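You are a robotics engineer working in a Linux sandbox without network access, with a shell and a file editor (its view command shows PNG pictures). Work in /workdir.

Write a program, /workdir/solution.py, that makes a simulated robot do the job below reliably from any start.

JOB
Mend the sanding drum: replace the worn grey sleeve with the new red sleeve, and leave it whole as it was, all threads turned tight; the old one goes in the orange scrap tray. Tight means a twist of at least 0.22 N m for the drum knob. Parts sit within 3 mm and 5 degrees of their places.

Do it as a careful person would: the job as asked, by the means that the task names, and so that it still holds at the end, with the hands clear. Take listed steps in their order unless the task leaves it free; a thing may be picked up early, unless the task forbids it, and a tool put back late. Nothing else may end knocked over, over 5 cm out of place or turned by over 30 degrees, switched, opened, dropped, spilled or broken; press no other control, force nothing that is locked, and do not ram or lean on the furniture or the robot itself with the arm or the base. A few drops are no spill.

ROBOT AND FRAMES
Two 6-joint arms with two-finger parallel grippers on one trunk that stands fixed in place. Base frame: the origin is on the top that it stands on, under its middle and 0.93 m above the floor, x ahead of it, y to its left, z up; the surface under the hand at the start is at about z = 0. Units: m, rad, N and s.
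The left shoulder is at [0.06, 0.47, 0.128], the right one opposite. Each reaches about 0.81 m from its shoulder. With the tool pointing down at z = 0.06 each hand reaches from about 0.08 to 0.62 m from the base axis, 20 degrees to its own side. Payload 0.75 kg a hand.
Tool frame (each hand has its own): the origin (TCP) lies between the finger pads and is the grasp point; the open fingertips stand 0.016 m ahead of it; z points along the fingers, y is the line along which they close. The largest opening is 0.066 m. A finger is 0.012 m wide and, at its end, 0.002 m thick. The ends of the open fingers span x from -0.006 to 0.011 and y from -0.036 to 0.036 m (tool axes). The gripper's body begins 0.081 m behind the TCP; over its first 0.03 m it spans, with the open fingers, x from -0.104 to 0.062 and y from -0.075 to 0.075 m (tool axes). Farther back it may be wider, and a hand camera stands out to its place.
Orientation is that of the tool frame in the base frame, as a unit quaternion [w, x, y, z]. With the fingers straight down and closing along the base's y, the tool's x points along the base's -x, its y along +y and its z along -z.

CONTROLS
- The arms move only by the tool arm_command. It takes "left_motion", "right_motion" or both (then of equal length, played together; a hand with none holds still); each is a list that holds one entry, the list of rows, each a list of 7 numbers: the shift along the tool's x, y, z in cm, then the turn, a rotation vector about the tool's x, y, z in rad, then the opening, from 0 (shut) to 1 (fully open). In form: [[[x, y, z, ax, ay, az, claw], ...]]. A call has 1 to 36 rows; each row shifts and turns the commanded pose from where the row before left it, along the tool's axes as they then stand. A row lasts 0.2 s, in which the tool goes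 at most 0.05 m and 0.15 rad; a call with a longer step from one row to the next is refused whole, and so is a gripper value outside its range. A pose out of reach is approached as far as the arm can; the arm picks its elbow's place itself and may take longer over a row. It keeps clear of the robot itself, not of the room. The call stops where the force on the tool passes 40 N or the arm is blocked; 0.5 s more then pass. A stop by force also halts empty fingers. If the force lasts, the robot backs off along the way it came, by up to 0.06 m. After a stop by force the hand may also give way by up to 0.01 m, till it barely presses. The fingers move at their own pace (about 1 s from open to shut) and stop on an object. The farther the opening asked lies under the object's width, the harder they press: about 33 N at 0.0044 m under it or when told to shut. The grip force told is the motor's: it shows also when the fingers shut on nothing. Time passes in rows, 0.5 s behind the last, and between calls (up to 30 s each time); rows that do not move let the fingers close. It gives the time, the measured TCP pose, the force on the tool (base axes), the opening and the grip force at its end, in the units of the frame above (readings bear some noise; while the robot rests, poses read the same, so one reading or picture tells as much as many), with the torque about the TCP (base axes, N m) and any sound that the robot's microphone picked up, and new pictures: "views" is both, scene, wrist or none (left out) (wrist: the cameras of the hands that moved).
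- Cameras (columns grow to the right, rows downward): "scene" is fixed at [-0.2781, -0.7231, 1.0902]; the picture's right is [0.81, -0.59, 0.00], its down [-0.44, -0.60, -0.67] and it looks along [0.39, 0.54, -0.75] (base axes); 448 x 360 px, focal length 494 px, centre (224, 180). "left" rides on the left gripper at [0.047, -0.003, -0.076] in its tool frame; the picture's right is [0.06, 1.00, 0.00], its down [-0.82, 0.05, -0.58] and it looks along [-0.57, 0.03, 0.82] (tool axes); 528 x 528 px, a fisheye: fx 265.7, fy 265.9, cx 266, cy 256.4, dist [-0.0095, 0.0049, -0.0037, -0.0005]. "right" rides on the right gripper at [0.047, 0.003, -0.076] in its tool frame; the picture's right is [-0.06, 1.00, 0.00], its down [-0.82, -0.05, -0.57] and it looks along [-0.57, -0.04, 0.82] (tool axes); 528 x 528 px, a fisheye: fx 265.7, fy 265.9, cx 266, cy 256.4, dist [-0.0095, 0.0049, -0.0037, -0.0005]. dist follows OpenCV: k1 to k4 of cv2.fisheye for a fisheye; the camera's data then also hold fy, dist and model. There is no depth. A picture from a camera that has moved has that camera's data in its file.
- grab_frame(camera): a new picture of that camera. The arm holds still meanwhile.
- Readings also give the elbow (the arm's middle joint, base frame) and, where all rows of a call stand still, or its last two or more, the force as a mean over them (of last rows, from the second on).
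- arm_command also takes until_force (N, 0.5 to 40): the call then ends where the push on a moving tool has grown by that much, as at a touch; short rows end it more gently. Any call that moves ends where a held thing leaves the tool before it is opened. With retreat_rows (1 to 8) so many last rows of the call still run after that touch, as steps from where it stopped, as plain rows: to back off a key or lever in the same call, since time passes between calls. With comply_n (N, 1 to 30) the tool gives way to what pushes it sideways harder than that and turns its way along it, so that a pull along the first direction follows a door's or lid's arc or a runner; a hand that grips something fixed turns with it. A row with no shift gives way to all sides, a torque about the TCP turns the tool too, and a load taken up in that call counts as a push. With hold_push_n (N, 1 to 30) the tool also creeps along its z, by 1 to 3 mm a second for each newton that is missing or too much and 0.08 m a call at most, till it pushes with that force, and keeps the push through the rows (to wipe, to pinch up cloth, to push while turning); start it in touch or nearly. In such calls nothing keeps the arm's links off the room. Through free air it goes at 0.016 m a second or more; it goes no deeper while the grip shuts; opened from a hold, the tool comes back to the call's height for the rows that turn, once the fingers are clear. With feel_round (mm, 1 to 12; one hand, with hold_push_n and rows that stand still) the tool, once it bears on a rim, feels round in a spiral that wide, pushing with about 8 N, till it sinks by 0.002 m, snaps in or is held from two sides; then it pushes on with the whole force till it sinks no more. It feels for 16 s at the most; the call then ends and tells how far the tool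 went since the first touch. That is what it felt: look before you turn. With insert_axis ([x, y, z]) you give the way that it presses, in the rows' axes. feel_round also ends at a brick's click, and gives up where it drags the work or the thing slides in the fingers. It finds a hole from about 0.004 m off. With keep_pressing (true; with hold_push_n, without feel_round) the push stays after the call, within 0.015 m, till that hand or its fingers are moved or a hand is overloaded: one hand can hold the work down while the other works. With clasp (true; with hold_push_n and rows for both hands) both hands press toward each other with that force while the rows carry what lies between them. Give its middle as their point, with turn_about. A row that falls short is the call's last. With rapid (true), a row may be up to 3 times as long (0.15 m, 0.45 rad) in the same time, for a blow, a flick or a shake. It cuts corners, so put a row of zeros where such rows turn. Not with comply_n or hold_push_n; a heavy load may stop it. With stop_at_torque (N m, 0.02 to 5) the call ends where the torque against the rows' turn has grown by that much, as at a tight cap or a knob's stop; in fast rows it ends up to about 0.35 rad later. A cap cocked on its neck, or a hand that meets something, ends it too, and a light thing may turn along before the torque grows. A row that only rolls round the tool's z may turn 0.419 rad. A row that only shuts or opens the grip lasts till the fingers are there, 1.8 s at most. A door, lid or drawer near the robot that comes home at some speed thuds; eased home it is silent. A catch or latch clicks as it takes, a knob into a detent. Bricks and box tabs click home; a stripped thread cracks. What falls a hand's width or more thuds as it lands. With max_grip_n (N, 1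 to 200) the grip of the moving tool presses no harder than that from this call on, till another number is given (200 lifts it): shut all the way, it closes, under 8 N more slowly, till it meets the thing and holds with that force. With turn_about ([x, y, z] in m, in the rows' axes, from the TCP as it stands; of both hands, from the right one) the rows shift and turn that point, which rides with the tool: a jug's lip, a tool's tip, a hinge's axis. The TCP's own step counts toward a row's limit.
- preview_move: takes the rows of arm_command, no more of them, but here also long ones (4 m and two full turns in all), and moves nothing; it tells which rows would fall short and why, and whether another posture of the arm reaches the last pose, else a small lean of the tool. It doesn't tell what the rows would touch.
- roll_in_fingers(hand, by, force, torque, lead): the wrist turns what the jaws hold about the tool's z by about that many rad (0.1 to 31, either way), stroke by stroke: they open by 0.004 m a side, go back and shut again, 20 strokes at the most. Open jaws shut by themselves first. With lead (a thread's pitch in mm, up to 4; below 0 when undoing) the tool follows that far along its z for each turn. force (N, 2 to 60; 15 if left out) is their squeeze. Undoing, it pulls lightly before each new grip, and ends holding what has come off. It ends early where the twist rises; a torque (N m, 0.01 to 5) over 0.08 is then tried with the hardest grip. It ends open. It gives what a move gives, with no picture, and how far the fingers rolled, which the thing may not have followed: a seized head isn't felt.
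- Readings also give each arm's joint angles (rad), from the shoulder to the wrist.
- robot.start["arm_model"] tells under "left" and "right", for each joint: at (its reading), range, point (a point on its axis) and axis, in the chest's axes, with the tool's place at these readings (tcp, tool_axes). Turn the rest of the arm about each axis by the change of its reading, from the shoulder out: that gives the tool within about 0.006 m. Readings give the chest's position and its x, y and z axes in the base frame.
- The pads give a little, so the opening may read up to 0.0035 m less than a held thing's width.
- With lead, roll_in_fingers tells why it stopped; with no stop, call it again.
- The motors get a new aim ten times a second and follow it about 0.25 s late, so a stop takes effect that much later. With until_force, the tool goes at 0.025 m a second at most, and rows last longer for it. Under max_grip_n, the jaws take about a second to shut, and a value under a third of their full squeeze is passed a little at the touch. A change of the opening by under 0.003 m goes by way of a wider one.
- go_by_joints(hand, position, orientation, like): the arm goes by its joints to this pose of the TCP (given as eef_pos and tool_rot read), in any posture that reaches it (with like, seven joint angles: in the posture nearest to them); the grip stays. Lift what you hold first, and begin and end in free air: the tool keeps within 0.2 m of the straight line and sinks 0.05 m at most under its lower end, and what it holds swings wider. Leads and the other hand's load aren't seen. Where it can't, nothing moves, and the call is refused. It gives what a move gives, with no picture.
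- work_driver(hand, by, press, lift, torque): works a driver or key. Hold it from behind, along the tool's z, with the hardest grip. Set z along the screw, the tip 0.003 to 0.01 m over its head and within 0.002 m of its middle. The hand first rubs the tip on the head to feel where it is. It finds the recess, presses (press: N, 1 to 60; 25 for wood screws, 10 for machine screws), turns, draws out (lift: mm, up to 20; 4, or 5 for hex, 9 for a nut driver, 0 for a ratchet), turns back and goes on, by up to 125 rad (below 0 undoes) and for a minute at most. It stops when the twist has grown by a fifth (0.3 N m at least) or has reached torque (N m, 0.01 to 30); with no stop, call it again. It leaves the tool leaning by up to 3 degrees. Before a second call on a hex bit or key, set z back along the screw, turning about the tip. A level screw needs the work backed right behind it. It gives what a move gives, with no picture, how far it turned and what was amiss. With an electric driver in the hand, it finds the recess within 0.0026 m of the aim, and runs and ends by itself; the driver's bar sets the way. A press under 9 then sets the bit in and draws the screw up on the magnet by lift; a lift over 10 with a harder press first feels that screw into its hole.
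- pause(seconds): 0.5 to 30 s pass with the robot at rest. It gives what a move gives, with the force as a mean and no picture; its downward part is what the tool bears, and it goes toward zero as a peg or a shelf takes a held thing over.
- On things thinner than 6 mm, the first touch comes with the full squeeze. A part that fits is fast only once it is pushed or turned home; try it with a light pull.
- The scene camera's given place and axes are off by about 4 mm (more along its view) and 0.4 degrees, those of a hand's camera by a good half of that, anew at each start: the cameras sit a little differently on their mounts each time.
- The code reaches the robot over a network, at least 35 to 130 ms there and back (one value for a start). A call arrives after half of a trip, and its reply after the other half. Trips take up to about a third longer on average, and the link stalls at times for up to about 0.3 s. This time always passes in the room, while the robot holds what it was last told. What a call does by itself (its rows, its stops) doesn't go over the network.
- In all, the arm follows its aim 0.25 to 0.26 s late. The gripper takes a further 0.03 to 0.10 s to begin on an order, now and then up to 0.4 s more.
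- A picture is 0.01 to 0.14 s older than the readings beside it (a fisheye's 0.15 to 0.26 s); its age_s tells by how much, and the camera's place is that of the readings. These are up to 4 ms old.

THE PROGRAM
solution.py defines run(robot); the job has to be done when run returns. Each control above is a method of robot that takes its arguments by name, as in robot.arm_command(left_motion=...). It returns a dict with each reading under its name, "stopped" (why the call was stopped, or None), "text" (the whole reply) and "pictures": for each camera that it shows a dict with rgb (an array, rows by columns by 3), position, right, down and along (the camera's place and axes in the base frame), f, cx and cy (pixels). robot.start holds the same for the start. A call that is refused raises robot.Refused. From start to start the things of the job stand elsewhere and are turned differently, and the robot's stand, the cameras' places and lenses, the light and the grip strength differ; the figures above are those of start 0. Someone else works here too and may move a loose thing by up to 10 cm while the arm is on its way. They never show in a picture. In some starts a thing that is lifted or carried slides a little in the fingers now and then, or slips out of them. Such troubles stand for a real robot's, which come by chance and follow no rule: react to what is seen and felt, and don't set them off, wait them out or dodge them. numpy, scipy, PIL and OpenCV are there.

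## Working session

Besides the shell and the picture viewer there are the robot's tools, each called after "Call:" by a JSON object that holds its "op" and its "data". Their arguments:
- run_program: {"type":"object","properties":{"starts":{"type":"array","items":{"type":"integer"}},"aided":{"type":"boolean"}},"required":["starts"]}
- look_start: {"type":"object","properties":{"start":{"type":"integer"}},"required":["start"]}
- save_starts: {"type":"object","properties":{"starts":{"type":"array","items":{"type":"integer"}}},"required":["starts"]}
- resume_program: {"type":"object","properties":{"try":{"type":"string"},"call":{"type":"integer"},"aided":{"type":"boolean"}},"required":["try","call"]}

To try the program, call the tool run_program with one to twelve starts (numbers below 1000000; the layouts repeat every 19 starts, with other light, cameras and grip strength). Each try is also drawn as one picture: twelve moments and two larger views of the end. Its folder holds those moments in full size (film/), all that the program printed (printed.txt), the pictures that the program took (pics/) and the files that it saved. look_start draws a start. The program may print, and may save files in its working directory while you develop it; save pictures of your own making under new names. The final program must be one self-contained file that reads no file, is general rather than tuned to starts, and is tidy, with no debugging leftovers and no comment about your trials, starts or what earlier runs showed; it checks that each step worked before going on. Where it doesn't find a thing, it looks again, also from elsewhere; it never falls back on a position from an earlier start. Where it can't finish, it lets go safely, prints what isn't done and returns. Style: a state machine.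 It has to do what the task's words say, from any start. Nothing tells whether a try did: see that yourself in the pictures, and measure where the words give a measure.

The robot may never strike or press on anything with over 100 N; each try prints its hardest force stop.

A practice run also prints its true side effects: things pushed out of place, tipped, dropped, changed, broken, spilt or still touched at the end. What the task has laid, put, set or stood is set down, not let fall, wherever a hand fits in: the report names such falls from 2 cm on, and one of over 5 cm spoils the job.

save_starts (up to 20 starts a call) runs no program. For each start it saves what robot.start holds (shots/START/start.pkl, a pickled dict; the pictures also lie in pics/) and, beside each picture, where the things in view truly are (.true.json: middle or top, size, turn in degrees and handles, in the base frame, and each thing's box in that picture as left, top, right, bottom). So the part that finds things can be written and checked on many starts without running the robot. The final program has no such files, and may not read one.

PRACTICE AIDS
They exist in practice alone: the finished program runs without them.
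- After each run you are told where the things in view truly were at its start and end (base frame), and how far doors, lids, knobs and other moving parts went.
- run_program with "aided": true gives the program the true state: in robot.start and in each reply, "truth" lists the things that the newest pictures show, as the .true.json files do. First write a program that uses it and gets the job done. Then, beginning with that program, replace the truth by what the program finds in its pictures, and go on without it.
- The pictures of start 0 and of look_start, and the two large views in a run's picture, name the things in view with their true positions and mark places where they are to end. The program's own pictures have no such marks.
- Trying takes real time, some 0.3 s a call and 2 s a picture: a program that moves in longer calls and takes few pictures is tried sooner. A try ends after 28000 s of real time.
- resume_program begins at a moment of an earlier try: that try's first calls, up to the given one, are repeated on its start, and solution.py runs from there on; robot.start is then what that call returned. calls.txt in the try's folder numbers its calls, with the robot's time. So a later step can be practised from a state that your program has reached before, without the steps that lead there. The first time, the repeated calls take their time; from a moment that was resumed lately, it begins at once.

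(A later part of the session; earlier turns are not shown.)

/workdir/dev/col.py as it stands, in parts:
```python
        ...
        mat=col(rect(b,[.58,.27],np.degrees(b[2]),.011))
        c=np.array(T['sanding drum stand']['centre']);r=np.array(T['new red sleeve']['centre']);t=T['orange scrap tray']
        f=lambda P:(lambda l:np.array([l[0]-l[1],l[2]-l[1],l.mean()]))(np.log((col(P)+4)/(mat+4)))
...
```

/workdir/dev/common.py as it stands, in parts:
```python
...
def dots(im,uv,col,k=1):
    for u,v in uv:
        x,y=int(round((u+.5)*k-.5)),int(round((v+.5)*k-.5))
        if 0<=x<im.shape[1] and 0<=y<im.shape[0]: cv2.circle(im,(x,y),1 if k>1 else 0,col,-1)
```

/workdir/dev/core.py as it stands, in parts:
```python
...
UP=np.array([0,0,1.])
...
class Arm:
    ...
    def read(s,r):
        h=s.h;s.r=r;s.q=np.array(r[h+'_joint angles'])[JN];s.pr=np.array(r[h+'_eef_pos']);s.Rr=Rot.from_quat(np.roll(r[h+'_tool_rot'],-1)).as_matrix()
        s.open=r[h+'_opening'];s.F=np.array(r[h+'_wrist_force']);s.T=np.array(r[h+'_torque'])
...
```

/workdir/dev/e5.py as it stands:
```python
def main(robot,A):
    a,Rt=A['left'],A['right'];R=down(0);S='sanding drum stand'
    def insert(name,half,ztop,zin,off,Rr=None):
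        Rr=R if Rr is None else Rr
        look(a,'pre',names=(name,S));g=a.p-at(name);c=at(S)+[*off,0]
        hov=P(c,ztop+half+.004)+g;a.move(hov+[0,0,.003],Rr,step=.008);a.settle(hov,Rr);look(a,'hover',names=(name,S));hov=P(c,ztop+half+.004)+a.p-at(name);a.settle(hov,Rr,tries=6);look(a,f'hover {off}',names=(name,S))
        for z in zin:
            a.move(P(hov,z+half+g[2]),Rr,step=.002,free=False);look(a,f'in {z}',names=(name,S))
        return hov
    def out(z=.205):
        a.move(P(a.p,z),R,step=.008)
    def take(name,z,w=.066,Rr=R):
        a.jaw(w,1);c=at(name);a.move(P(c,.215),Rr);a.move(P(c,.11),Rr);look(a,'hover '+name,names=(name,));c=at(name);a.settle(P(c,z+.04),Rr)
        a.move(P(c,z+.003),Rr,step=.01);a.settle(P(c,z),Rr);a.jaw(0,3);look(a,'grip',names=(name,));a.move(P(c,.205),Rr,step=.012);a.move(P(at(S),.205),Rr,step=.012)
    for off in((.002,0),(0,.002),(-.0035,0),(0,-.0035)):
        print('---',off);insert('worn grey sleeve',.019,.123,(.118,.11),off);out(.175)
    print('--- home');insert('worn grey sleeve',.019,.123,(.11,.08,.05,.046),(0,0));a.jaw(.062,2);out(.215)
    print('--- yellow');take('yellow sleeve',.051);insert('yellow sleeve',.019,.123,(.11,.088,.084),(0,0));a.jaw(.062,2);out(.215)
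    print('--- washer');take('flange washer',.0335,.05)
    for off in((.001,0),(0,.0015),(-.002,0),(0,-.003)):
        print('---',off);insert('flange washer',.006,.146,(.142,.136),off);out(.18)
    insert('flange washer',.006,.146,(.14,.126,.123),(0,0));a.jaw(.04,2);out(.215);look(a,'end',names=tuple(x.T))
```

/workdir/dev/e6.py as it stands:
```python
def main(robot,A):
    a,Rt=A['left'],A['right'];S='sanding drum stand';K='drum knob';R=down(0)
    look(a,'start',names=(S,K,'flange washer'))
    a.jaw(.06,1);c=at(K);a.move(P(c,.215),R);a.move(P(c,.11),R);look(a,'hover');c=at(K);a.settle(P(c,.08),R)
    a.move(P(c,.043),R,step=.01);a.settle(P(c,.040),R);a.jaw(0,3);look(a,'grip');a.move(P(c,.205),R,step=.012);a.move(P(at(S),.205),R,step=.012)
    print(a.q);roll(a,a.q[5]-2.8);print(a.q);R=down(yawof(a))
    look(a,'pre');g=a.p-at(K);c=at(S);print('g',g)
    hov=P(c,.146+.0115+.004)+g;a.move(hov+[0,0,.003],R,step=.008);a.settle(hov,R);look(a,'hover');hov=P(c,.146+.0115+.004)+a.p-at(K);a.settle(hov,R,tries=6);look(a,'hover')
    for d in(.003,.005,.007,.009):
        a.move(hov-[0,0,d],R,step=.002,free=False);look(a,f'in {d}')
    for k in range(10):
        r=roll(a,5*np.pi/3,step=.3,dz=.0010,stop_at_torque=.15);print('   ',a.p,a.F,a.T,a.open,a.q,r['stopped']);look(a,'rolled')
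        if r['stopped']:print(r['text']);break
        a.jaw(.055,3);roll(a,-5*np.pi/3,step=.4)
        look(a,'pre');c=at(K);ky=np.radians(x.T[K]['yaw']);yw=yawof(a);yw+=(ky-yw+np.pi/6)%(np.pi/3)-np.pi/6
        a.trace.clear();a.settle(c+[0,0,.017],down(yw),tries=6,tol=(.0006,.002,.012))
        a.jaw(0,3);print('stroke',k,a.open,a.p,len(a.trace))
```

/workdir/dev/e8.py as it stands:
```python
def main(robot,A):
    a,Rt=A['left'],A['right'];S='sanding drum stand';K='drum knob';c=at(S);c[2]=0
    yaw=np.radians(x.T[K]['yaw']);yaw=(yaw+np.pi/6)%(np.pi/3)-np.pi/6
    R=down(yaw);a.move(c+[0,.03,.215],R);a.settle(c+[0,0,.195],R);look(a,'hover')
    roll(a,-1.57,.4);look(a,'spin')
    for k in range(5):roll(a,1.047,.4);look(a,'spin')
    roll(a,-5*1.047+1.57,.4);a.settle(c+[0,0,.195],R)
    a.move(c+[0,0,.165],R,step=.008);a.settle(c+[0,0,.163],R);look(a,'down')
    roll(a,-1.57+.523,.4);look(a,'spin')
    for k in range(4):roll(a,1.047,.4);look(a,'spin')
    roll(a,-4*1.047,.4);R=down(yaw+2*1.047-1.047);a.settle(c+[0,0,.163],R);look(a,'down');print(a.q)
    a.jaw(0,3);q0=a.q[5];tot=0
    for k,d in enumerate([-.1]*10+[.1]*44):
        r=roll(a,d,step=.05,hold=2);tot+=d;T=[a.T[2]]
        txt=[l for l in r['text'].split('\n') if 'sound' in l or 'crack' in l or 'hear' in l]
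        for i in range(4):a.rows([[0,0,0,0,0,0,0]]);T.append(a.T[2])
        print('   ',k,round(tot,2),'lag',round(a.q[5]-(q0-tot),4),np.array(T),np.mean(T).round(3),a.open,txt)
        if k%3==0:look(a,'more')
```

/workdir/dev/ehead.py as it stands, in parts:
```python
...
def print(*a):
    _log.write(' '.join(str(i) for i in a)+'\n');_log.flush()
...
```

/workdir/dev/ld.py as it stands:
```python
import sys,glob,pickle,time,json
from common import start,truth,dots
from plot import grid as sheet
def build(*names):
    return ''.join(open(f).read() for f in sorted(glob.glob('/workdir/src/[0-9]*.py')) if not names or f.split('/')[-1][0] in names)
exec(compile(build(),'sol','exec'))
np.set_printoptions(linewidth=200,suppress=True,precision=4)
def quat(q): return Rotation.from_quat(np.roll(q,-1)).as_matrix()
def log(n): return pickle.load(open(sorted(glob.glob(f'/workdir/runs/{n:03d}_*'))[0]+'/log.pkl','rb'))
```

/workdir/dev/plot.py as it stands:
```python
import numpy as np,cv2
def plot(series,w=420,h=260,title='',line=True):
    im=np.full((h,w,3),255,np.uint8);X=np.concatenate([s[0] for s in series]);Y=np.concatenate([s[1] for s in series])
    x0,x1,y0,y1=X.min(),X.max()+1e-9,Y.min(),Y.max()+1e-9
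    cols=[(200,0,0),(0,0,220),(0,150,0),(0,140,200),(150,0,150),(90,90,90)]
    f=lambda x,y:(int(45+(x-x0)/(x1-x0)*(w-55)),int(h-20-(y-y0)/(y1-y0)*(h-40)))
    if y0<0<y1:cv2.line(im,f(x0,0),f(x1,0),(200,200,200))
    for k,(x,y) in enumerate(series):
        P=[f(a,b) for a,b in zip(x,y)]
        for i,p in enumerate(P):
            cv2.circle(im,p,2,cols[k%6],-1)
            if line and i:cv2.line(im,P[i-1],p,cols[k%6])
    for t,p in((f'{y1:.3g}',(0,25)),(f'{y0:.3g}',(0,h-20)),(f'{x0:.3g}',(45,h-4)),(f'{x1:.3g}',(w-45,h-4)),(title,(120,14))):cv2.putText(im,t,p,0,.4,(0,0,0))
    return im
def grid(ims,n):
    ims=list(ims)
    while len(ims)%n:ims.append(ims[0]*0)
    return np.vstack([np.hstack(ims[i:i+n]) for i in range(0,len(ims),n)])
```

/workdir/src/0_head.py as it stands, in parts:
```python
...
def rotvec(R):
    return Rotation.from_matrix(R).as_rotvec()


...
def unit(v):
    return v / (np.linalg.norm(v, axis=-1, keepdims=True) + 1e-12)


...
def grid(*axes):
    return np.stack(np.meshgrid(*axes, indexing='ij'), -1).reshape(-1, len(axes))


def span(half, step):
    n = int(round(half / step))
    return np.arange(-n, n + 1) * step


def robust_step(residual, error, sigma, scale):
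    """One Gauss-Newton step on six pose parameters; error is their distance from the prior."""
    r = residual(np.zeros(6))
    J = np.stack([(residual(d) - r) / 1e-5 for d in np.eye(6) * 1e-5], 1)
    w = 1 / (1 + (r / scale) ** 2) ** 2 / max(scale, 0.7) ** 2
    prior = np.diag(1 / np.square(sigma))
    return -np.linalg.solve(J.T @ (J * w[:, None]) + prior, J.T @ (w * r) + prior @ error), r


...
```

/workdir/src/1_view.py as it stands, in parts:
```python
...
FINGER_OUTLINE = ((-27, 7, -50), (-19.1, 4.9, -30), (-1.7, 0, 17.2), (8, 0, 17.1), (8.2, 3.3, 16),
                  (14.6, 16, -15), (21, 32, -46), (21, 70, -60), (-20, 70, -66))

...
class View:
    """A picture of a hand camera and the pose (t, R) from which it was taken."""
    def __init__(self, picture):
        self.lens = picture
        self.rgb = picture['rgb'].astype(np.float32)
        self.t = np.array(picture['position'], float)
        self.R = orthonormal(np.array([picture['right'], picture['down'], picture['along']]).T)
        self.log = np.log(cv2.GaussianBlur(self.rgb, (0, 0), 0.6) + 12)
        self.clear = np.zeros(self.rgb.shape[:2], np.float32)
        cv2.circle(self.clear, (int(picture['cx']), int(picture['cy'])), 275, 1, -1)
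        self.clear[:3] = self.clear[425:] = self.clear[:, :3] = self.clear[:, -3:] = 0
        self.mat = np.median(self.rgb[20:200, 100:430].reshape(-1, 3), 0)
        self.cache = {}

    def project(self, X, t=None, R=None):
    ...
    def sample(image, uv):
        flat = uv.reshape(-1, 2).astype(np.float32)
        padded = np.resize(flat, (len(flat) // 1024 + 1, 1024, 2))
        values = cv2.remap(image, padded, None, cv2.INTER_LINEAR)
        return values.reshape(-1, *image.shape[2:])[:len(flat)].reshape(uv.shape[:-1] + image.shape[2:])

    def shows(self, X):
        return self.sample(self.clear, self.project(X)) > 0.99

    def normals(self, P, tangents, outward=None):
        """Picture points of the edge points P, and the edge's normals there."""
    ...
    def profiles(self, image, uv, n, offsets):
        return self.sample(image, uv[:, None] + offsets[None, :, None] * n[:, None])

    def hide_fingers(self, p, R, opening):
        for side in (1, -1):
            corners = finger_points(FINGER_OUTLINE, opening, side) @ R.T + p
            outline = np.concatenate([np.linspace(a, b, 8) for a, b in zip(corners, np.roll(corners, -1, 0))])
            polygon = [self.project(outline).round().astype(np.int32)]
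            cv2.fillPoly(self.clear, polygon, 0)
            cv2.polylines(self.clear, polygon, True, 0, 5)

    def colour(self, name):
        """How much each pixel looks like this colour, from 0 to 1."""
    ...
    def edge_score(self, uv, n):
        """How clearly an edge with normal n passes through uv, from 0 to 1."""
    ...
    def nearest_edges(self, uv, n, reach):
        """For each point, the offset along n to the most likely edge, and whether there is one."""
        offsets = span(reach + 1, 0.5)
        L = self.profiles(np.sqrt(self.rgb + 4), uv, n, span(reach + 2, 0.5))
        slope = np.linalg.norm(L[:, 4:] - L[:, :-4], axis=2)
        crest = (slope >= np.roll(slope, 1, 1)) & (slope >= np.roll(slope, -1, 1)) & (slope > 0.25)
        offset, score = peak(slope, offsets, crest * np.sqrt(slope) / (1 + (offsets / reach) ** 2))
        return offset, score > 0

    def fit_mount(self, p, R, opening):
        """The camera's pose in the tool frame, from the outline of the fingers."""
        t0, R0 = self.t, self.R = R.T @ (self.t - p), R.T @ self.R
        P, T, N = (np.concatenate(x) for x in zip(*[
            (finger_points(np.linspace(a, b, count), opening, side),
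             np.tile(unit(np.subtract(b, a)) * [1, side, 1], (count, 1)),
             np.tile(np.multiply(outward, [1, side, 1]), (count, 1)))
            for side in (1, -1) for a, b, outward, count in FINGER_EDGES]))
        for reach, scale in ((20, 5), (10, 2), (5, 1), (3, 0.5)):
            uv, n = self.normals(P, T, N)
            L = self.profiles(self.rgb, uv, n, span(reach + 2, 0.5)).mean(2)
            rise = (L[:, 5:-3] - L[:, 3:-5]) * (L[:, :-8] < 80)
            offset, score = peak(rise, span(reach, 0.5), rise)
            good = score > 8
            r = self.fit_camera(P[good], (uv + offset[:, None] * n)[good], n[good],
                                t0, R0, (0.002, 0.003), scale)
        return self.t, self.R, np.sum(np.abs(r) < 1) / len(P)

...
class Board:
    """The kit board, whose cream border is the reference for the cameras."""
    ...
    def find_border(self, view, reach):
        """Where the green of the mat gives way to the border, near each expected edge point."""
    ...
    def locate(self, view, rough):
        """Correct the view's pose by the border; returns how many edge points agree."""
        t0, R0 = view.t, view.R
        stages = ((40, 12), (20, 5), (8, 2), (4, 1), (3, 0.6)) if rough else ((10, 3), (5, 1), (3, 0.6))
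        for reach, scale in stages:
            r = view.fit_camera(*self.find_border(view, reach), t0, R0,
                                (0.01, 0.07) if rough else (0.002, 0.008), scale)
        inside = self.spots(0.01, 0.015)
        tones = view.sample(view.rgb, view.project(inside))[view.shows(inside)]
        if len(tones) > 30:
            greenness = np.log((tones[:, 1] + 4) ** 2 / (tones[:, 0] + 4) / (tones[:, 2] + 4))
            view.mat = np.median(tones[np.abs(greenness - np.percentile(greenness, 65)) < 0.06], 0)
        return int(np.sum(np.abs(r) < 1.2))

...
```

View /workdir/dev/z.png

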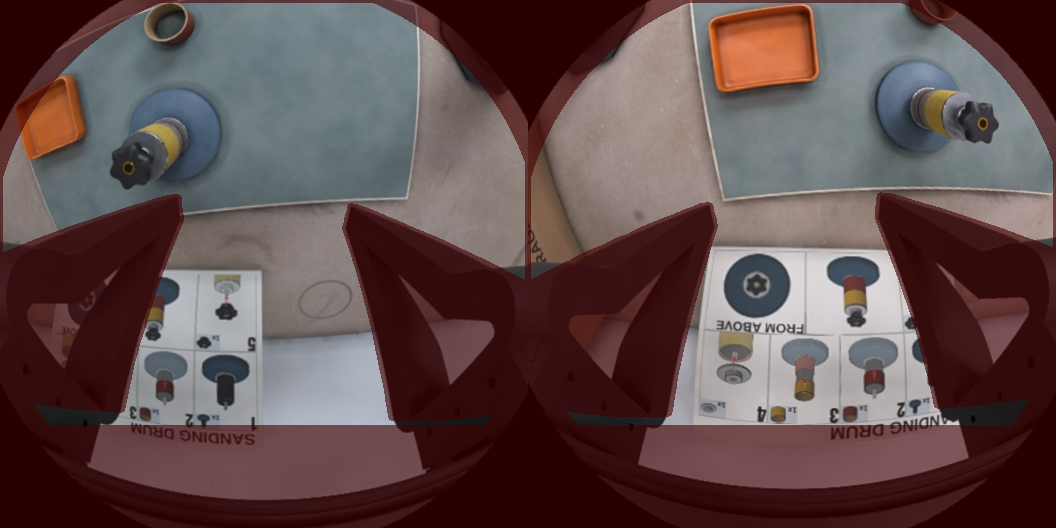

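```bash
cd /workdir/src; sed -i 's/(14.6, 16, -15), (21, 32, -46), (21, 70, -60), (-20, 70, -66))/(14.6, 16, -15), (21, 32, -46), (21, 70, -60), (-30, 70, -90))/' 1_view.py; cat > 2_shape.py <<'E'

# ---------------------------------------------------------------- parts

def loop(radius, z, count=48):
    """Points and tangents of a level ring; radius may be a function of the angle."""
    a = np.arange(count) * 2 * np.pi / count + np.array([[0], [1e-3]])
    r = radius(a) if callable(radius) else radius
    P = np.stack([r * np.cos(a), r * np.sin(a), np.full(a.shape, z)], -1)
    return P[0], unit(P[1] - P[0])


class Shape:
    """A round part about its z axis, the origin in the middle of its underside (given in mm).

    rings:  (radius, z) of its sharp edges
    solids: (inner radius, outer radius, z from, z to, has a smooth side) of its bulk
    paint:  (radius, z, colour) of rings on its surface
    """

    def __init__(self, rings=(), solids=(), paint=()):
        self.rings, self.solids, self.paint = list(rings), list(solids), list(paint)
        self.height = max(s[3] for s in self.solids) / 1000
        self.radius = max(s[1] for s in self.solids) / 1000
        self.lobed = any(callable(r) for r, _ in self.rings)

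    def carrying(self, other, z):
        z *= 1000
        return Shape([ring for ring in self.rings] + [(r, h + z) for r, h in other.rings],
                     self.solids + [(a, b, lo + z, hi + z, side) for a, b, lo, hi, side in other.solids],
                     self.paint + [(r, h + z, name) for r, h, name in other.paint])

    def hides(self, X, eye):
        """Whether the part stands between the eye and the points X (all in its own frame)."""
        X = X * 1000
        d = eye * 1000 - X
        d[:, 2] += 1e-9
        nearest = -(X[:, :2] * d[:, :2]).sum(1) / ((d[:, :2] ** 2).sum(1) + 1e-12)
        hidden = np.zeros(len(X), bool)
        for inner, outer, lo, hi, _ in self.solids:
            a, b = np.sort([(lo + 0.3 - X[:, 2]) / d[:, 2], (hi - 0.3 - X[:, 2]) / d[:, 2]], 0).clip(0, 1)
            r = [np.linalg.norm(X[:, :2] + s[:, None] * d[:, :2], axis=1) for s in (a, b, nearest.clip(a, b))]
            hidden |= (b > a) & (r[2] < outer - 0.4) & (np.maximum(r[0], r[1]) > inner + 0.4)
        return hidden

    def edges(self, eye):
        """Points and tangents of the edges and outlines that face the eye."""
        parts = [loop(r, z, 72 if callable(r) else int(np.clip(2.5 * r, 24, 72))) for r, z in self.rings]
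        bearing, distance = np.arctan2(eye[1], eye[0]), np.hypot(*eye[:2]) * 1000
        for _, r, lo, hi, side in self.solids:
            if side and distance > 1.3 * r:
                z = np.linspace(lo, hi, int((hi - lo) / 5) + 2)[1:-1, None]
                for a in bearing + np.array([1, -1]) * np.arccos(r / distance):
                    parts.append((z * UP + [r * np.cos(a), r * np.sin(a), 0], np.tile(UP, (len(z), 1))))
        P, T = (np.concatenate(x) for x in zip(*parts))
        return P / 1000, T


def star(a):
    return 17.8 + 2.3 * np.cos(6 * a + np.pi)


def sleeve(colour):
    return Shape(rings=[(25.4, 38), (23, 38), (25.4, 0), (23, 0)], solids=[(23, 25.4, 0, 38, True)],
                 paint=[(25.4, 12, colour), (25.4, 26, colour), (23, 12, 'tan'), (23, 28, 'tan')])


STAND = Shape(rings=[(62, 0), (62, 12), (26, 34), (21, 112), (3.5, 135)],
              solids=[(0, 62, 0, 12, False), (0, 26, 32, 36, False), (0, 22, 36, 112, True),
                      (0, 4, 112, 135, True)],
              paint=[(55, 13, 'blue'), (44, 13, 'blue'), (22, 55, 'black'), (22, 95, 'black'), (14, 112, 'black')])
SHAPES = {
    'grey': sleeve('grey'), 'red': sleeve('red'), 'yellow': sleeve('yellow'),
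    'washer': Shape(rings=[(25.4, 3), (25.4, 0), (12.5, 12), (4.6, 12)],
                    solids=[(4.6, 25.4, 0, 3, False), (4.6, 12.5, 3, 12, False)],
                    paint=[(21, 3, 'steel'), (17, 3, 'steel'), (9, 12, 'steel')]),
    'knob': Shape(rings=[(star, 20), (star, 13), (6, 23), (4, 23)],
                  solids=[(4, 11, 0, 12, False), (4, 15.5, 12, 23, False)],
                  paint=[(13, 23, 'black'), (9, 23, 'black'), (5, 23, 'brass')]),
}
SEATS = {'grey': 0.036, 'red': 0.036, 'yellow': 0.074, 'washer': 0.112, 'knob': 0.124}


class Sighting:
    """A shape at a pose (p, R), compared with one view. Other sightings may hide a part of it."""

    def __init__(self, view, shape, p, R=np.eye(3), behind=()):
        self.view, self.shape, self.behind = view, shape, behind
        self.p, self.R = np.array(p, float), R

    def eye(self):
        return (self.view.t - self.p) @ self.R

    def visible(self, local):
        X = local @ self.R.T + self.p
        seen = self.view.shows(X) & ~self.shape.hides(local, self.eye())
        for other in self.behind:
            seen &= ~other.shape.hides((X - other.p) @ other.R, other.eye())
        return seen

    def edges(self):
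        P, T = self.shape.edges(self.eye())
        seen = self.visible(P)
        return P[seen], T[seen]

    def search(self, shifts, turns=((0, 0, 0),)):
        """Move to the best of these shifts and turns (about the part's middle)."""
        middle = UP * self.shape.height / 2
        centre, R0 = self.p + self.R @ middle, self.R
        best = (-1, self.p, self.R)
        for turn in turns:
            self.R = rot(turn) @ R0
            self.p = centre - self.R @ middle
            P, T = self.edges()
            if len(P) < 20:
                continue
            P, T = (x[::len(P) // 120 + 1] @ self.R.T for x in (P, T))
            _, n = self.view.normals(P + self.p, T)
            score = self.view.edge_score(self.view.project(P + (self.p + shifts)[:, None]), n).mean(1)
            if score.max() > best[0]:
                best = (score.max(), self.p + shifts[score.argmax()], self.R)
        _, self.p, self.R = best
        return self

    def refine(self, sigma, axes=np.eye(3)):
        """Fit the pose to the edges; sigma tells how far it may go along and about the axes."""
        middle = UP * self.shape.height / 2
        centre, R0 = self.p + self.R @ middle, self.R
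        x = np.zeros(6)

        def pose(x):
            R = rot(axes @ x[3:]) @ R0
            return centre + axes @ x[:3] - R @ middle, R

        def residual(d):
            p, R = pose(x + d)
            return ((self.view.project(P[good] @ R.T + p) - seen[good]) * n[good]).sum(1)

        self.agree = 0.0
        for reach, scale in ((4, 2), (3, 1), (2, 0.7)):
            P, T = self.edges()
            if len(P) < 20:
                return self
            uv, n = self.view.normals(P @ self.R.T + self.p, T @ self.R.T)
            offset, good = self.view.nearest_edges(uv, n, reach)
            seen = uv + offset[:, None] * n
            for _ in range(3):
                d, r = robust_step(residual, x, sigma, scale)
                x = x + d
            self.p, self.R = pose(x)
        self.agree = np.sum(np.abs(r) < 1.0) / len(P)
        return self

    def colours(self):
        """For each colour of the shape that is in sight, how well the picture matches it."""
        found = {}
        for r, z, name in self.shape.paint:
            P = loop(r, z, 36)[0] / 1000
            X = P[self.visible(P)] @ self.R.T + self.p
            found.setdefault(name, []).extend(self.view.sample(self.view.colour(name), self.view.project(X)))
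        return {name: float(np.mean(values)) for name, values in found.items() if len(values) > 3}

E
cd ../dev; cat > cal.py <<'E'
from ld import *
from scipy.optimize import least_squares
NM={'worn grey sleeve':'grey','new red sleeve':'red','yellow sleeve':'yellow','flange washer':'washer','drum knob':'knob','sanding drum stand':'stand'}
def mkview(L,i):
    v=L['views'][i];V=View(v['pic']);V.t,V.R=v['t'],v['R'];V.hide_fingers(v['p'],v['Rt'],v['open']);V.n=Board(*L['b']).locate(V,False)
    T={}
    for t in v['truth']:
        if t['name'] in NM:
            k=NM[t['name']];h=(SHAPES.get(k) or STAND).height;T[k]=(np.array(t['centre'])-UP*h/2,rot(UP*np.radians(t['yaw'])))
    if 'stand' in T:T['stand'][0][2]=MAT_Z
    return V,T,v
def draw(V,sights,box=(150,50,390,290),k=2.2,txt=''):
    im=cv2.resize(((V.rgb[box[1]:box[3],box[0]:box[2],::-1]/255)**.8*255).astype(np.uint8),None,fx=k,fy=k,interpolation=cv2.INTER_CUBIC)
    for s in sights:
        P,_=s.edges();dots(im,V.project(P@s.R.T+s.p)-box[:2],(0,0,255),k)
    cv2.putText(im,txt,(4,14),0,.5,(255,0,0));return im
E
cat > v2.py <<'E'
from cal import *
L=log(8);ims=[]
for i,names in((0,'knob'),(22,'knob'),(23,'washer'),(34,'washer'),(35,'yellow'),(46,'yellow'),(47,'stand'),(55,'stand'),(19,'washer')):
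    V,T,v=mkview(L,i);k=names;s=Sighting(V,SHAPES.get(k) or STAND,*T[k]).search(grid(span(.003,.001),span(.003,.001),[0])).refine([.003,.003,.0005,.003,.003,.2 if k=='knob' else 1e-4])
    print(i,k,(s.p-T[k][0])*1000,np.degrees(rotvec(s.R@T[k][1].T)),s.agree,s.colours());ims.append(draw(V,[s],txt=f'{i}'))
cv2.imwrite('z.png',sheet(ims,3))
E
python v2.py
```

```text
0 knob [-0.5618  0.8681  0.7588] [0.0344 0.0148 0.553 ] 0.5063291139240507 {'black': 0.9636884331703186, 'brass': 0.7793890833854675}
22 knob [ 0.3184 -2.4298  0.5136] [ 0.0064  0.0646 -0.8685] 0.6294117647058823 {'black': 0.8639115691184998, 'brass': 0.7045252323150635}
23 washer [-0.4947  0.2581  1.0037] [-0.0131 -0.0051  0.    ] 0.75 {'steel': 0.8875389099121094}
34 washer [ 1.1617 -0.0825 -0.7311] [ 0.0259 -0.0209 -0.    ] 0.9403973509933775 {'steel': 0.9015646576881409}
35 yellow [-1.0582  0.7998 -1.1413] [-0.025  -0.0208 -0.    ] 0.5854922279792746 {'yellow': 0.19581642746925354, 'tan': 0.07868797332048416}
46 yellow [0.2262 0.0664 1.986 ] [-0.0244 -0.2695  0.    ] 0.8704663212435233 {'yellow': 0.19530609250068665, 'tan': 0.688362717628479}
47 stand [ 0.4449  1.2    -0.4779] [ 0.0164 -0.0442 -0.    ] 0.645933014354067 {'blue': 0.8817270398139954, 'black': 0.5678152441978455}
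55 stand [-1.1914  1.0758 -0.5557] [ 0.0341 -0.0137  0.    ] 0.540084388185654 {'blue': 0.6113423109054565, 'black': 0.4505215287208557}
19 washer [-3.2738  0.8932  0.0796] [-0.0194 -0.0172  0.    ] 0.5071428571428571 {'steel': 0.4435175955295563}
```

View /workdir/dev/z.png

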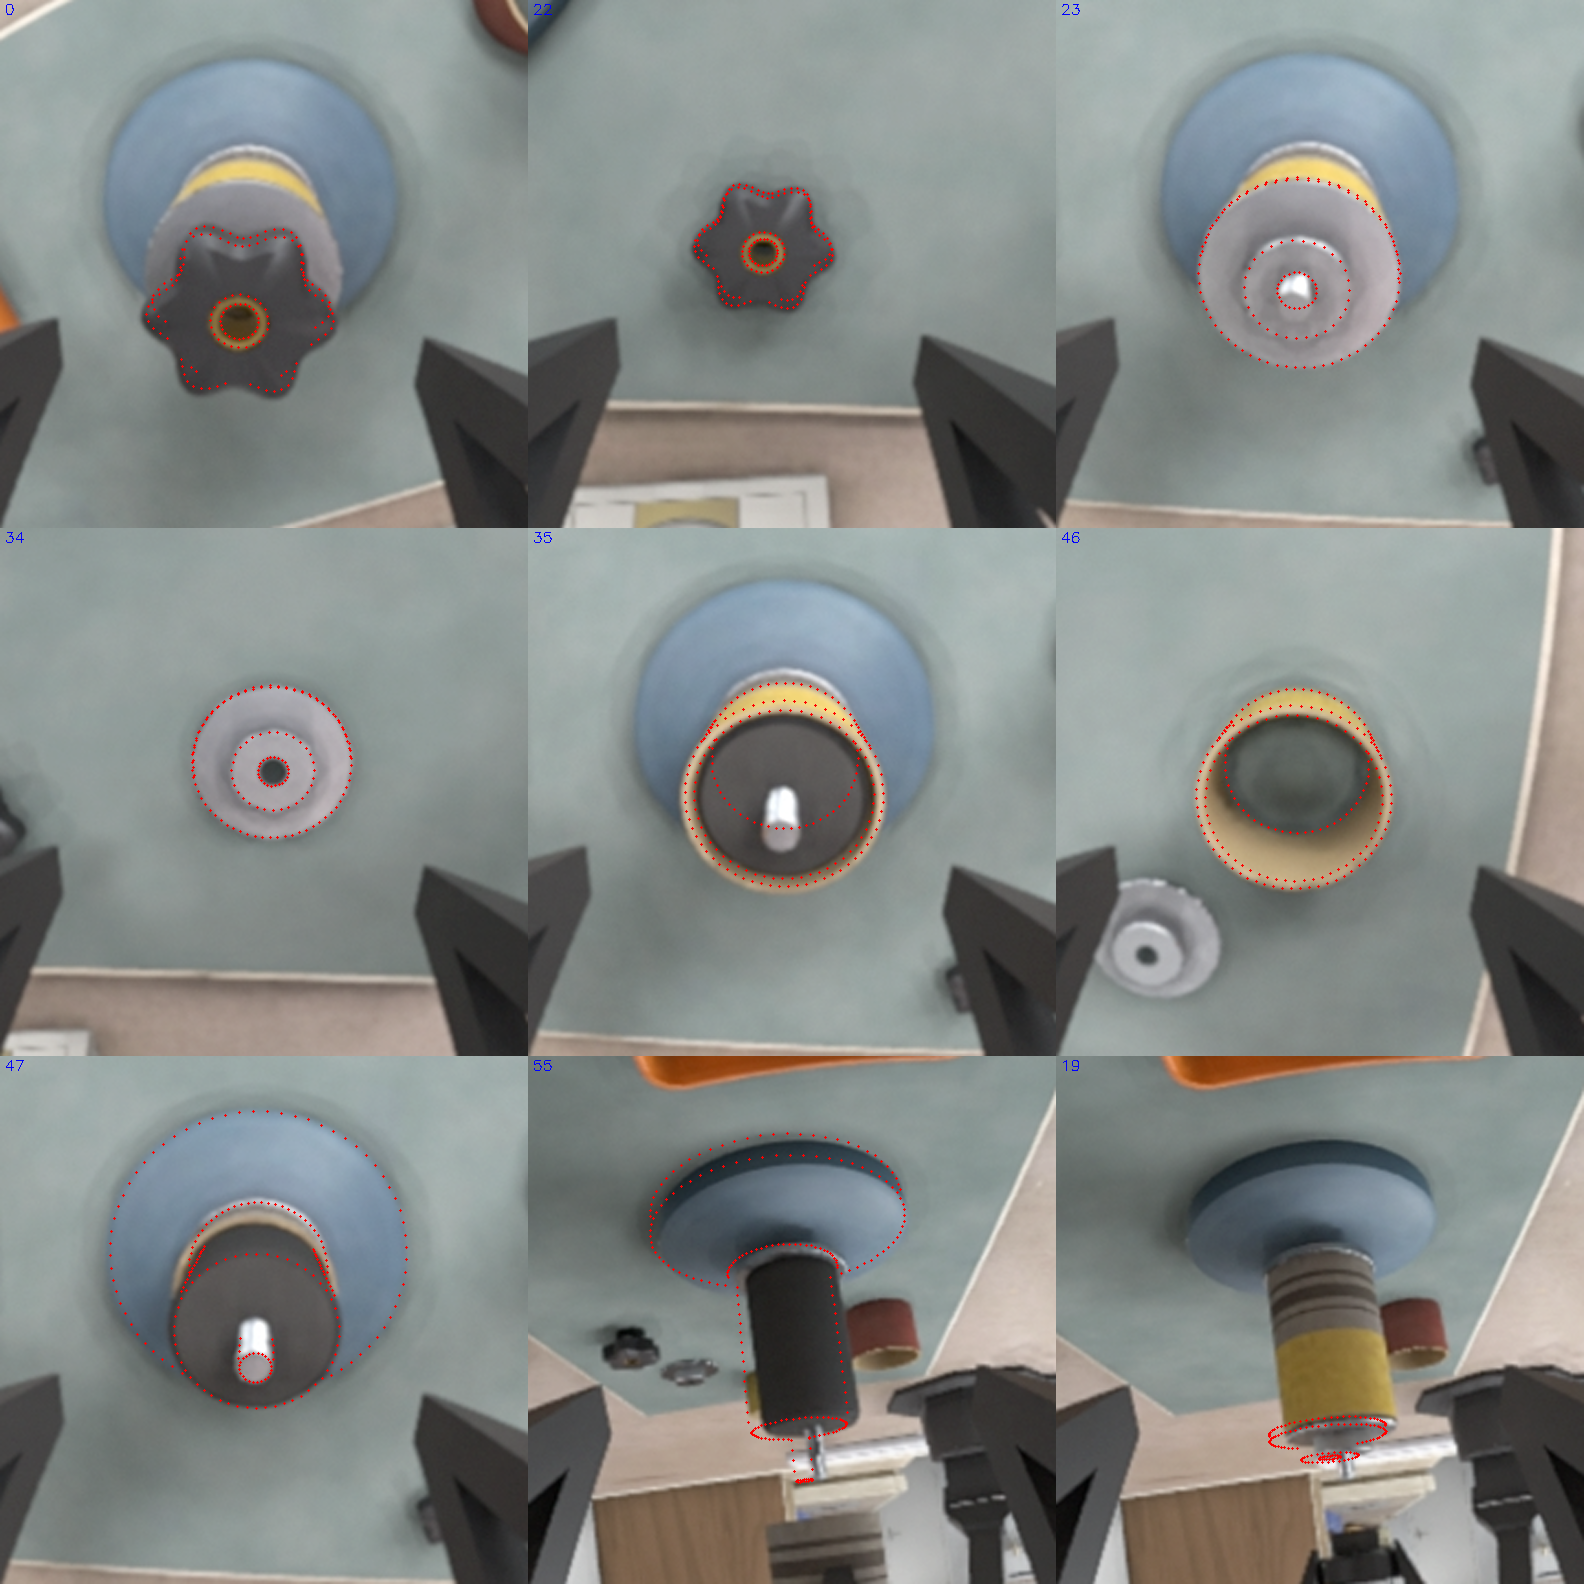

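```bash
cd /workdir/dev; cat > v3.py <<'E'
from cal import *
L=log(8);ims=[];B=Board(*L['b'])
for i in(55,47):
    V,T,v=mkview(L,i);print(V.n,V.t,v['t'],T['stand'][0],v['pic']['position'])
    im=cv2.resize(V.rgb[:300,:,::-1].astype(np.uint8),None,fx=2.8,fy=2.8,interpolation=cv2.INTER_CUBIC)
    P,q,n=B.find_border(V,3);dots(im,V.project(B.edge),(255,0,0),2.8);dots(im,q,(0,0,255),2.8)
    for k in T:
        s=Sighting(V,SHAPES.get(k) or STAND,*T[k]);P,_=s.edges();dots(im,V.project(P@s.R.T+s.p),(0,255,255),2.8)
    ims.append(im)
cv2.imwrite('z.png',ims[0])
E
python v3.py
```

```text
185 [ 0.271  -0.2351  0.1753] [ 0.2708 -0.2348  0.1753] [0.275 0.016 0.011] [ 0.2845 -0.2395  0.1727]
188 [0.2272 0.0138 0.2647] [0.2275 0.0137 0.2649] [0.275 0.016 0.011] [0.227  0.0108 0.2632]
```

View /workdir/dev/z.png

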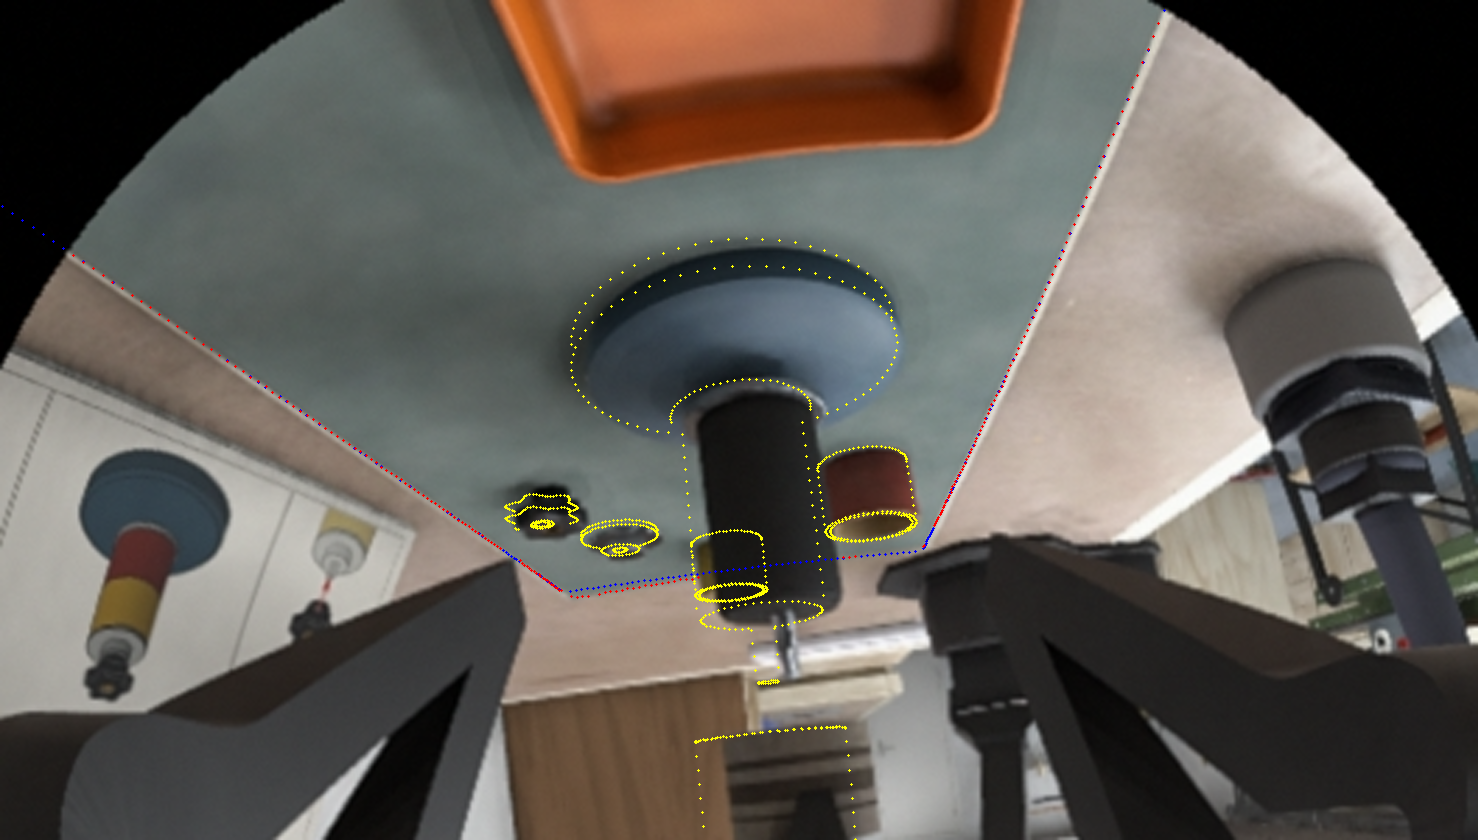

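```bash
cd /workdir/src; sed -i 's|w = 1 / (1 + (r / scale) \*\* 2) \*\* 2 / max(scale, 0.7) \*\* 2|w = 1 / (1 + (r / scale) ** 2) ** 2 / max(scale / 3, 0.5) ** 2|' 0_head.py; sed -i 's|else ((10, 3), (5, 1), (3, 0.6))|else ((10, 3), (5, 1.5), (3, 0.8))|; s|((40, 12), (20, 5), (8, 2), (4, 1), (3, 0.6))|((40, 12), (20, 5), (8, 3), (5, 1.5), (3, 0.8))|' 1_view.py; cd ../dev; cat > v4.py <<'E'
from cal import *
L=log(8);B=Board(*L['b'])
for i in(55,43,19,47,0,35,22,46,24,36):
    V,T,v=mkview(L,i);B.locate(V,False);n=B.locate(V,False);P,q,nn=B.find_border(V,3);r=((V.project(P)-q)*nn).sum(1);loc=(P-B.p)@B.R
    ends=[loc[:,0]>.3,loc[:,0]<-.3,loc[:,1]>.15,loc[:,1]<-.15]
    print(i,n,((V.t-v['t'])*1000).round(1),np.degrees(rotvec(V.R@v['R'].T)).round(2),[(int(e.sum()),round(float(np.median(r[e])),2)) for e in ends if e.any()])
E
python v4.py; python v2.py | cut -c1-90
```

```text
55 214 [  8.7 -12.1   2.2] [-0.06  1.61  0.  ] [(29, -0.01), (96, 0.01), (91, 0.01)]
43 218 [  9.6 -13.2   2.5] [-0.06  1.78 -0.  ] [(31, 0.0), (97, 0.01), (92, 0.01)]
19 214 [  9.3 -14.7   2.6] [-0.07  1.74 -0.02] [(27, -0.07), (96, 0.01), (93, 0.02)]
47 188 [-0.5  0.1 -0.2] [ 0.   -0.08  0.  ] [(16, -0.23), (21, -0.08), (56, 0.06), (96, 0.04)]
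0 180 [0.1 0.2 0. ] [-0.01  0.01 -0.01] [(13, -0.05), (6, -0.25), (96, 0.01), (68, 0.02)]
35 201 [-0.5 -0.4 -0.2] [ 0.03 -0.09 -0.01] [(17, -0.07), (32, -0.01), (57, 0.04), (96, 0.04)]
22 77 [0.1 0.  0.1] [-0.01  0.04 -0.01] [(30, 0.02), (47, 0.04)]
46 91 [-0. -0. -0.] [ 0.01 -0.    0.  ] [(46, 0.04), (50, 0.02)]
24 140 [-0.5  0.3 -0.2] [-0.01 -0.1  -0.  ] [(9, -0.05), (12, -0.06), (58, 0.03), (62, 0.04)]
36 103 [0.1 0.  0.1] [ 0.03  0.02 -0.01] [(10, -0.06), (3, -0.48), (63, 0.01), (30, 0.05)]
0 knob [-1.1     0.9698  2.4535] [ 0.0486  0.0447 -0.06  ] 0.5949367088607594 {'black': 0.
22 knob [ 0.1988 -2.5401  1.5452] [-0.0234  0.0569  1.1195] 0.6035502958579881 {'black': 0
23 washer [-0.5705  0.275   1.2534] [-0.012   0.0308  0.    ] 0.7635135135135135 {'steel':
34 washer [ 1.244  -0.0145 -1.1177] [ 0.0491 -0.0515 -0.    ] 0.9337748344370861 {'steel':
35 yellow [-1.0181  0.6673 -1.7515] [-0.0333 -0.0607 -0.    ] 0.5906735751295337 {'yellow'
46 yellow [0.2073 0.037  2.5278] [-0.1414 -0.4812  0.    ] 0.8958333333333334 {'yellow': 0
47 stand [ 0.4801  1.2476 -0.661 ] [ 0.0319 -0.0567 -0.    ] 0.6363636363636364 {'blue': 0
55 stand [-2.0451  0.3424 -1.0213] [-0.0074 -0.4394 -0.    ] 0.6666666666666666 {'blue': 0
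19 washer [-1.4898  4.4407 -0.384 ] [-0.0613 -0.0868  0.    ] 0.5357142857142857 {'steel':
```

```bash
cd /workdir/dev; cat > v5.py <<'E'
from cal import *
Ls={n:log(n) for n in(8,9,11)}
def stack(T,names):
    return [Sighting(V,SHAPES.get(k) or STAND,*T[k]) for k in names if k in T]
def calib(k,views,rings,fixz,S=3):
    global V
    sh=SHAPES.get(k) or STAND;rings=np.array(rings,float);data=[]
    for n,i,held in views:
        V,T,v=mkview(Ls[n],i);others=[Sighting(V,SHAPES.get(o) or STAND,*T[o]) for o in T if o!=k]
        s=Sighting(V,sh,*T[k],behind=others);s.R=np.eye(3) if k!='knob' else s.R;s.held=held;s.p0=s.p.copy();s.search(grid(span(.003,.001),span(.003,.001),[0]));data.append(s)
    x0=np.r_[rings.ravel(),np.zeros(5*len(data))];x=x0.copy();nr=rings.size
    def pts(x,j,m,sel=None):
        r,z=x[2*m:2*m+2];s=data[j];d=x[nr+5*j:nr+5*j+5];P,T=loop(r,z,60);R=rot([d[3]/100,d[4]/100,0])@s.R
        return P/1000,P/1000@R.T+s.p+d[:3]/1000,T@R.T
    for it in range(5):
        obs=[]
        for j,s in enumerate(data):
            for m in range(len(rings)):
                P,X,T=pts(x,j,m);P0=loop(*rings[m],60)[0]/1000;vis=s.visible(P0)
                if vis.sum()<3:continue
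                uv,n=s.view.normals(X,T);o,g=s.view.nearest_edges(uv,n,S if it<2 else 2);g&=vis;obs.append((j,m,g,(uv+o[:,None]*n)[g],n[g],vis.sum()))
        def f(x,split=False):
            r=[((data[j].view.project(pts(x,j,m)[1][g])-q)*n).sum(1) for j,m,g,q,n,_ in obs]
            if split:return r
            sg=np.r_[np.ravel([(2,.01 if m in fixz else 2) for m in range(len(rings))]),np.ravel([(2,2,.7,5,5) if s.held else (2,2,.15,.1,.1) for s in data])]
            return np.r_[np.concatenate(r)/.4,(x-x0)/sg*1.]
        x=least_squares(f,x,loss='cauchy',max_nfev=8).x
    r=f(x,True)
    for m in range(len(rings)):
        rr=np.concatenate([a for a,o in zip(r,obs) if o[1]==m] or [[9]]);print(k,rings[m],'->',x[2*m:2*m+2].round(2),'inl',round((abs(rr)<.7).sum()/max(1,sum(o[5] for o in obs if o[1]==m)),2),len(rr))
    print(np.array([(s.p-s.p0)*1000+x[nr+5*j:nr+5*j+3] for j,s in enumerate(data)]).round(1).tolist())
calib('stand',[(8,47,0),(8,48,0),(8,35,0),(8,23,0),(8,0,0),(8,54,0),(8,42,0),(9,63,0),(8,1,0),(8,36,0)],[(62,0),(62,12),(26,34),(21,112),(22,110),(3.5,135)],[0])
calib('yellow',[(8,46,0),(9,27,0),(8,35,0),(8,36,0),(8,44,1),(8,42,1),(9,29,1),(9,30,1)],[(25.4,38),(23,38),(25.4,0),(23,0)],[2,3])
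calib('washer',[(8,23,0),(8,24,0),(8,34,0),(9,35,0),(9,63,0),(8,32,1),(9,37,1),(9,39,1),(8,30,1)],[(25.4,3),(25.4,0),(12.5,12),(4.6,12),(4.6,0)],[1,4])
calib('knob',[(8,0,0),(8,1,0),(8,22,0),(8,2,0),(8,4,0),(8,21,0),(11,52,0),(11,53,0)],[(6,23),(4,23)],[0,1])
E
python v5.py
```

```text
stand [62.  0.] -> [62.  0.] inl 0.0 1
stand [62. 12.] -> [62.05 14.71] inl 0.69 456
stand [26. 34.] -> [25.62 34.87] inl 0.71 233
stand [ 21. 112.] -> [ 20.7  112.63] inl 0.7 314
stand [ 22. 110.] -> [ 22.45 110.88] inl 0.43 157
stand [  3.5 135. ] -> [  3.75 135.05] inl 0.65 488
[[0.6, 0.6, -1.3], [-0.6, -0.5, 0.1], [0.4, -0.0, 0.0], [0.6, 0.3, -3.1], [0.1, -0.1, 0.0], [0.4, 0.6, 0.0], [0.6, 0.0, -0.1], [0.2, 1.2, 0.0], [0.2, 0.3, 0.4], [0.3, 0.1, -0.4]]
yellow [25.4 38. ] -> [26.06 36.99] inl 0.89 405
yellow [23. 38.] -> [23.83 36.16] inl 0.64 406
yellow [25.4  0. ] -> [26.03 -0.  ] inl 0.82 173
yellow [23.  0.] -> [23.71  0.  ] inl 0.87 204
[[1.2, 0.0, -0.0], [0.8, -0.1, -1.1], [-0.3, 0.6, 0.7], [0.5, 0.5, 1.2], [-1.5, -0.3, 0.4], [0.1, 0.8, 1.3], [2.0, 0.9, -0.1], [0.2, 0.4, 0.9]]
washer [25.4  3. ] -> [25.97  1.22] inl 0.82 455
washer [25.4  0. ] -> [25.86  0.  ] inl 0.86 254
washer [12.5 12. ] -> [12.67 11.95] inl 0.65 448
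washer [ 4.6 12. ] -> [ 4.34 11.08] inl 0.84 479
washer [4.6 0. ] -> [ 4.03 -0.  ] inl 0.66 144
[[0.1, 0.2, 0.6], [-0.2, 0.2, 0.0], [2.2, 0.1, -4.0], [1.7, 0.2, -3.6], [0.7, 1.5, -0.0], [1.9, 0.1, -0.1], [0.6, 2.4, 1.7], [0.1, 2.4, 1.3], [2.0, 3.3, -1.4]]
knob [ 6. 23.] -> [ 5.93 23.  ] inl 0.83 467
knob [ 4. 23.] -> [ 4.18 23.05] inl 0.83 476
[[0.1, 0.4, 0.0], [0.4, 0.8, 0.7], [0.9, -2.5, 0.0], [-3.9, 1.4, -2.8], [-1.0, -1.5, 0.0], [1.5, -2.6, -0.8], [2.8, 0.0, -0.0], [-0.2, 0.1, 0.0]]
```

```bash
cd /workdir/src; python - <<'E'
s=open('1_view.py').read()
s=s.replace("""        L = self.profiles(np.sqrt(self.rgb + 4), uv, n, span(reach + 2, 0.5))
        slope = np.linalg.norm(L[:, 4:] - L[:, :-4], axis=2)
""","""        L = self.profiles(self.rgb, uv, n, span(reach + 2, 0.5))
        slope = np.linalg.norm(L[:, 4:] - L[:, :-4], axis=2) / np.sqrt(L.mean((1, 2)) + 10)[:, None]
""").replace("(slope > 0.25)","(slope > 0.5)")
open('1_view.py','w').write(s)
s=open('../dev/v5.py').read()
s=s.replace("return np.r_[np.concatenate(r)/.4,(x-x0)/sg*1.]","r=np.concatenate(r)/.5;return np.r_[np.sign(r)*np.sqrt(np.log1p(r*r))*.5,(x-x0)/sg*1.]").replace("loss='cauchy',","")
open('../dev/v5.py','w').write(s)
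E
cd ../dev; python v5.py
```

```text
stand [62.  0.] -> [62.  0.] inl 0.0 1
stand [62. 12.] -> [61.64 15.22] inl 0.67 457
stand [26. 34.] -> [25.38 34.71] inl 0.69 231
stand [ 21. 112.] -> [ 20.54 113.1 ] inl 0.65 313
stand [ 22. 110.] -> [ 22.26 111.33] inl 0.41 150
stand [  3.5 135. ] -> [  3.72 135.14] inl 0.65 494
[[0.1, 0.7, -0.1], [-0.9, -0.6, 0.0], [-0.2, 0.2, -0.0], [-0.3, 0.3, -0.1], [-0.1, -0.0, 0.0], [0.3, 1.0, 0.0], [0.4, 0.6, -0.0], [-0.4, 1.2, -0.0], [-0.0, 0.4, 0.1], [0.4, 0.2, 0.1]]
yellow [25.4 38. ] -> [25.71 38.45] inl 0.79 390
yellow [23. 38.] -> [23.71 38.64] inl 0.68 399
yellow [25.4  0. ] -> [25.76 -0.  ] inl 0.74 177
yellow [23.  0.] -> [23.92  0.  ] inl 0.79 201
[[0.7, 0.1, -0.0], [-0.1, 0.0, -0.1], [-0.2, 0.6, 0.0], [0.4, 0.5, 0.2], [-1.6, -0.1, -0.7], [-0.1, 0.8, 0.7], [1.6, 0.9, -0.4], [0.0, 0.4, 0.5]]
washer [25.4  3. ] -> [25.68  2.21] inl 0.77 455
washer [25.4  0. ] -> [25.46  0.  ] inl 0.67 254
washer [12.5 12. ] -> [12.5  12.84] inl 0.71 450
washer [ 4.6 12. ] -> [ 4.34 12.16] inl 0.85 482
washer [4.6 0. ] -> [4.53 0.  ] inl 0.62 143
[[0.0, 0.3, 0.1], [-0.7, 0.2, 0.0], [1.0, -0.2, -0.1], [0.4, 0.2, -0.1], [0.4, 1.5, 0.0], [1.4, 0.1, -0.2], [0.3, 2.4, 1.3], [-0.2, 2.4, 0.8], [-0.3, 3.3, 1.4]]
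knob [ 6. 23.] -> [ 5.88 23.  ] inl 0.84 466
knob [ 4. 23.] -> [ 4.24 23.  ] inl 0.86 472
[[0.1, 0.4, 0.0], [0.7, 0.7, 0.0], [0.9, -2.5, -0.0], [-2.3, 0.5, -0.0], [-1.0, -1.5, 0.0], [1.1, -2.6, -0.0], [2.6, 0.0, -0.0], [-0.2, 0.1, 0.0]]
```

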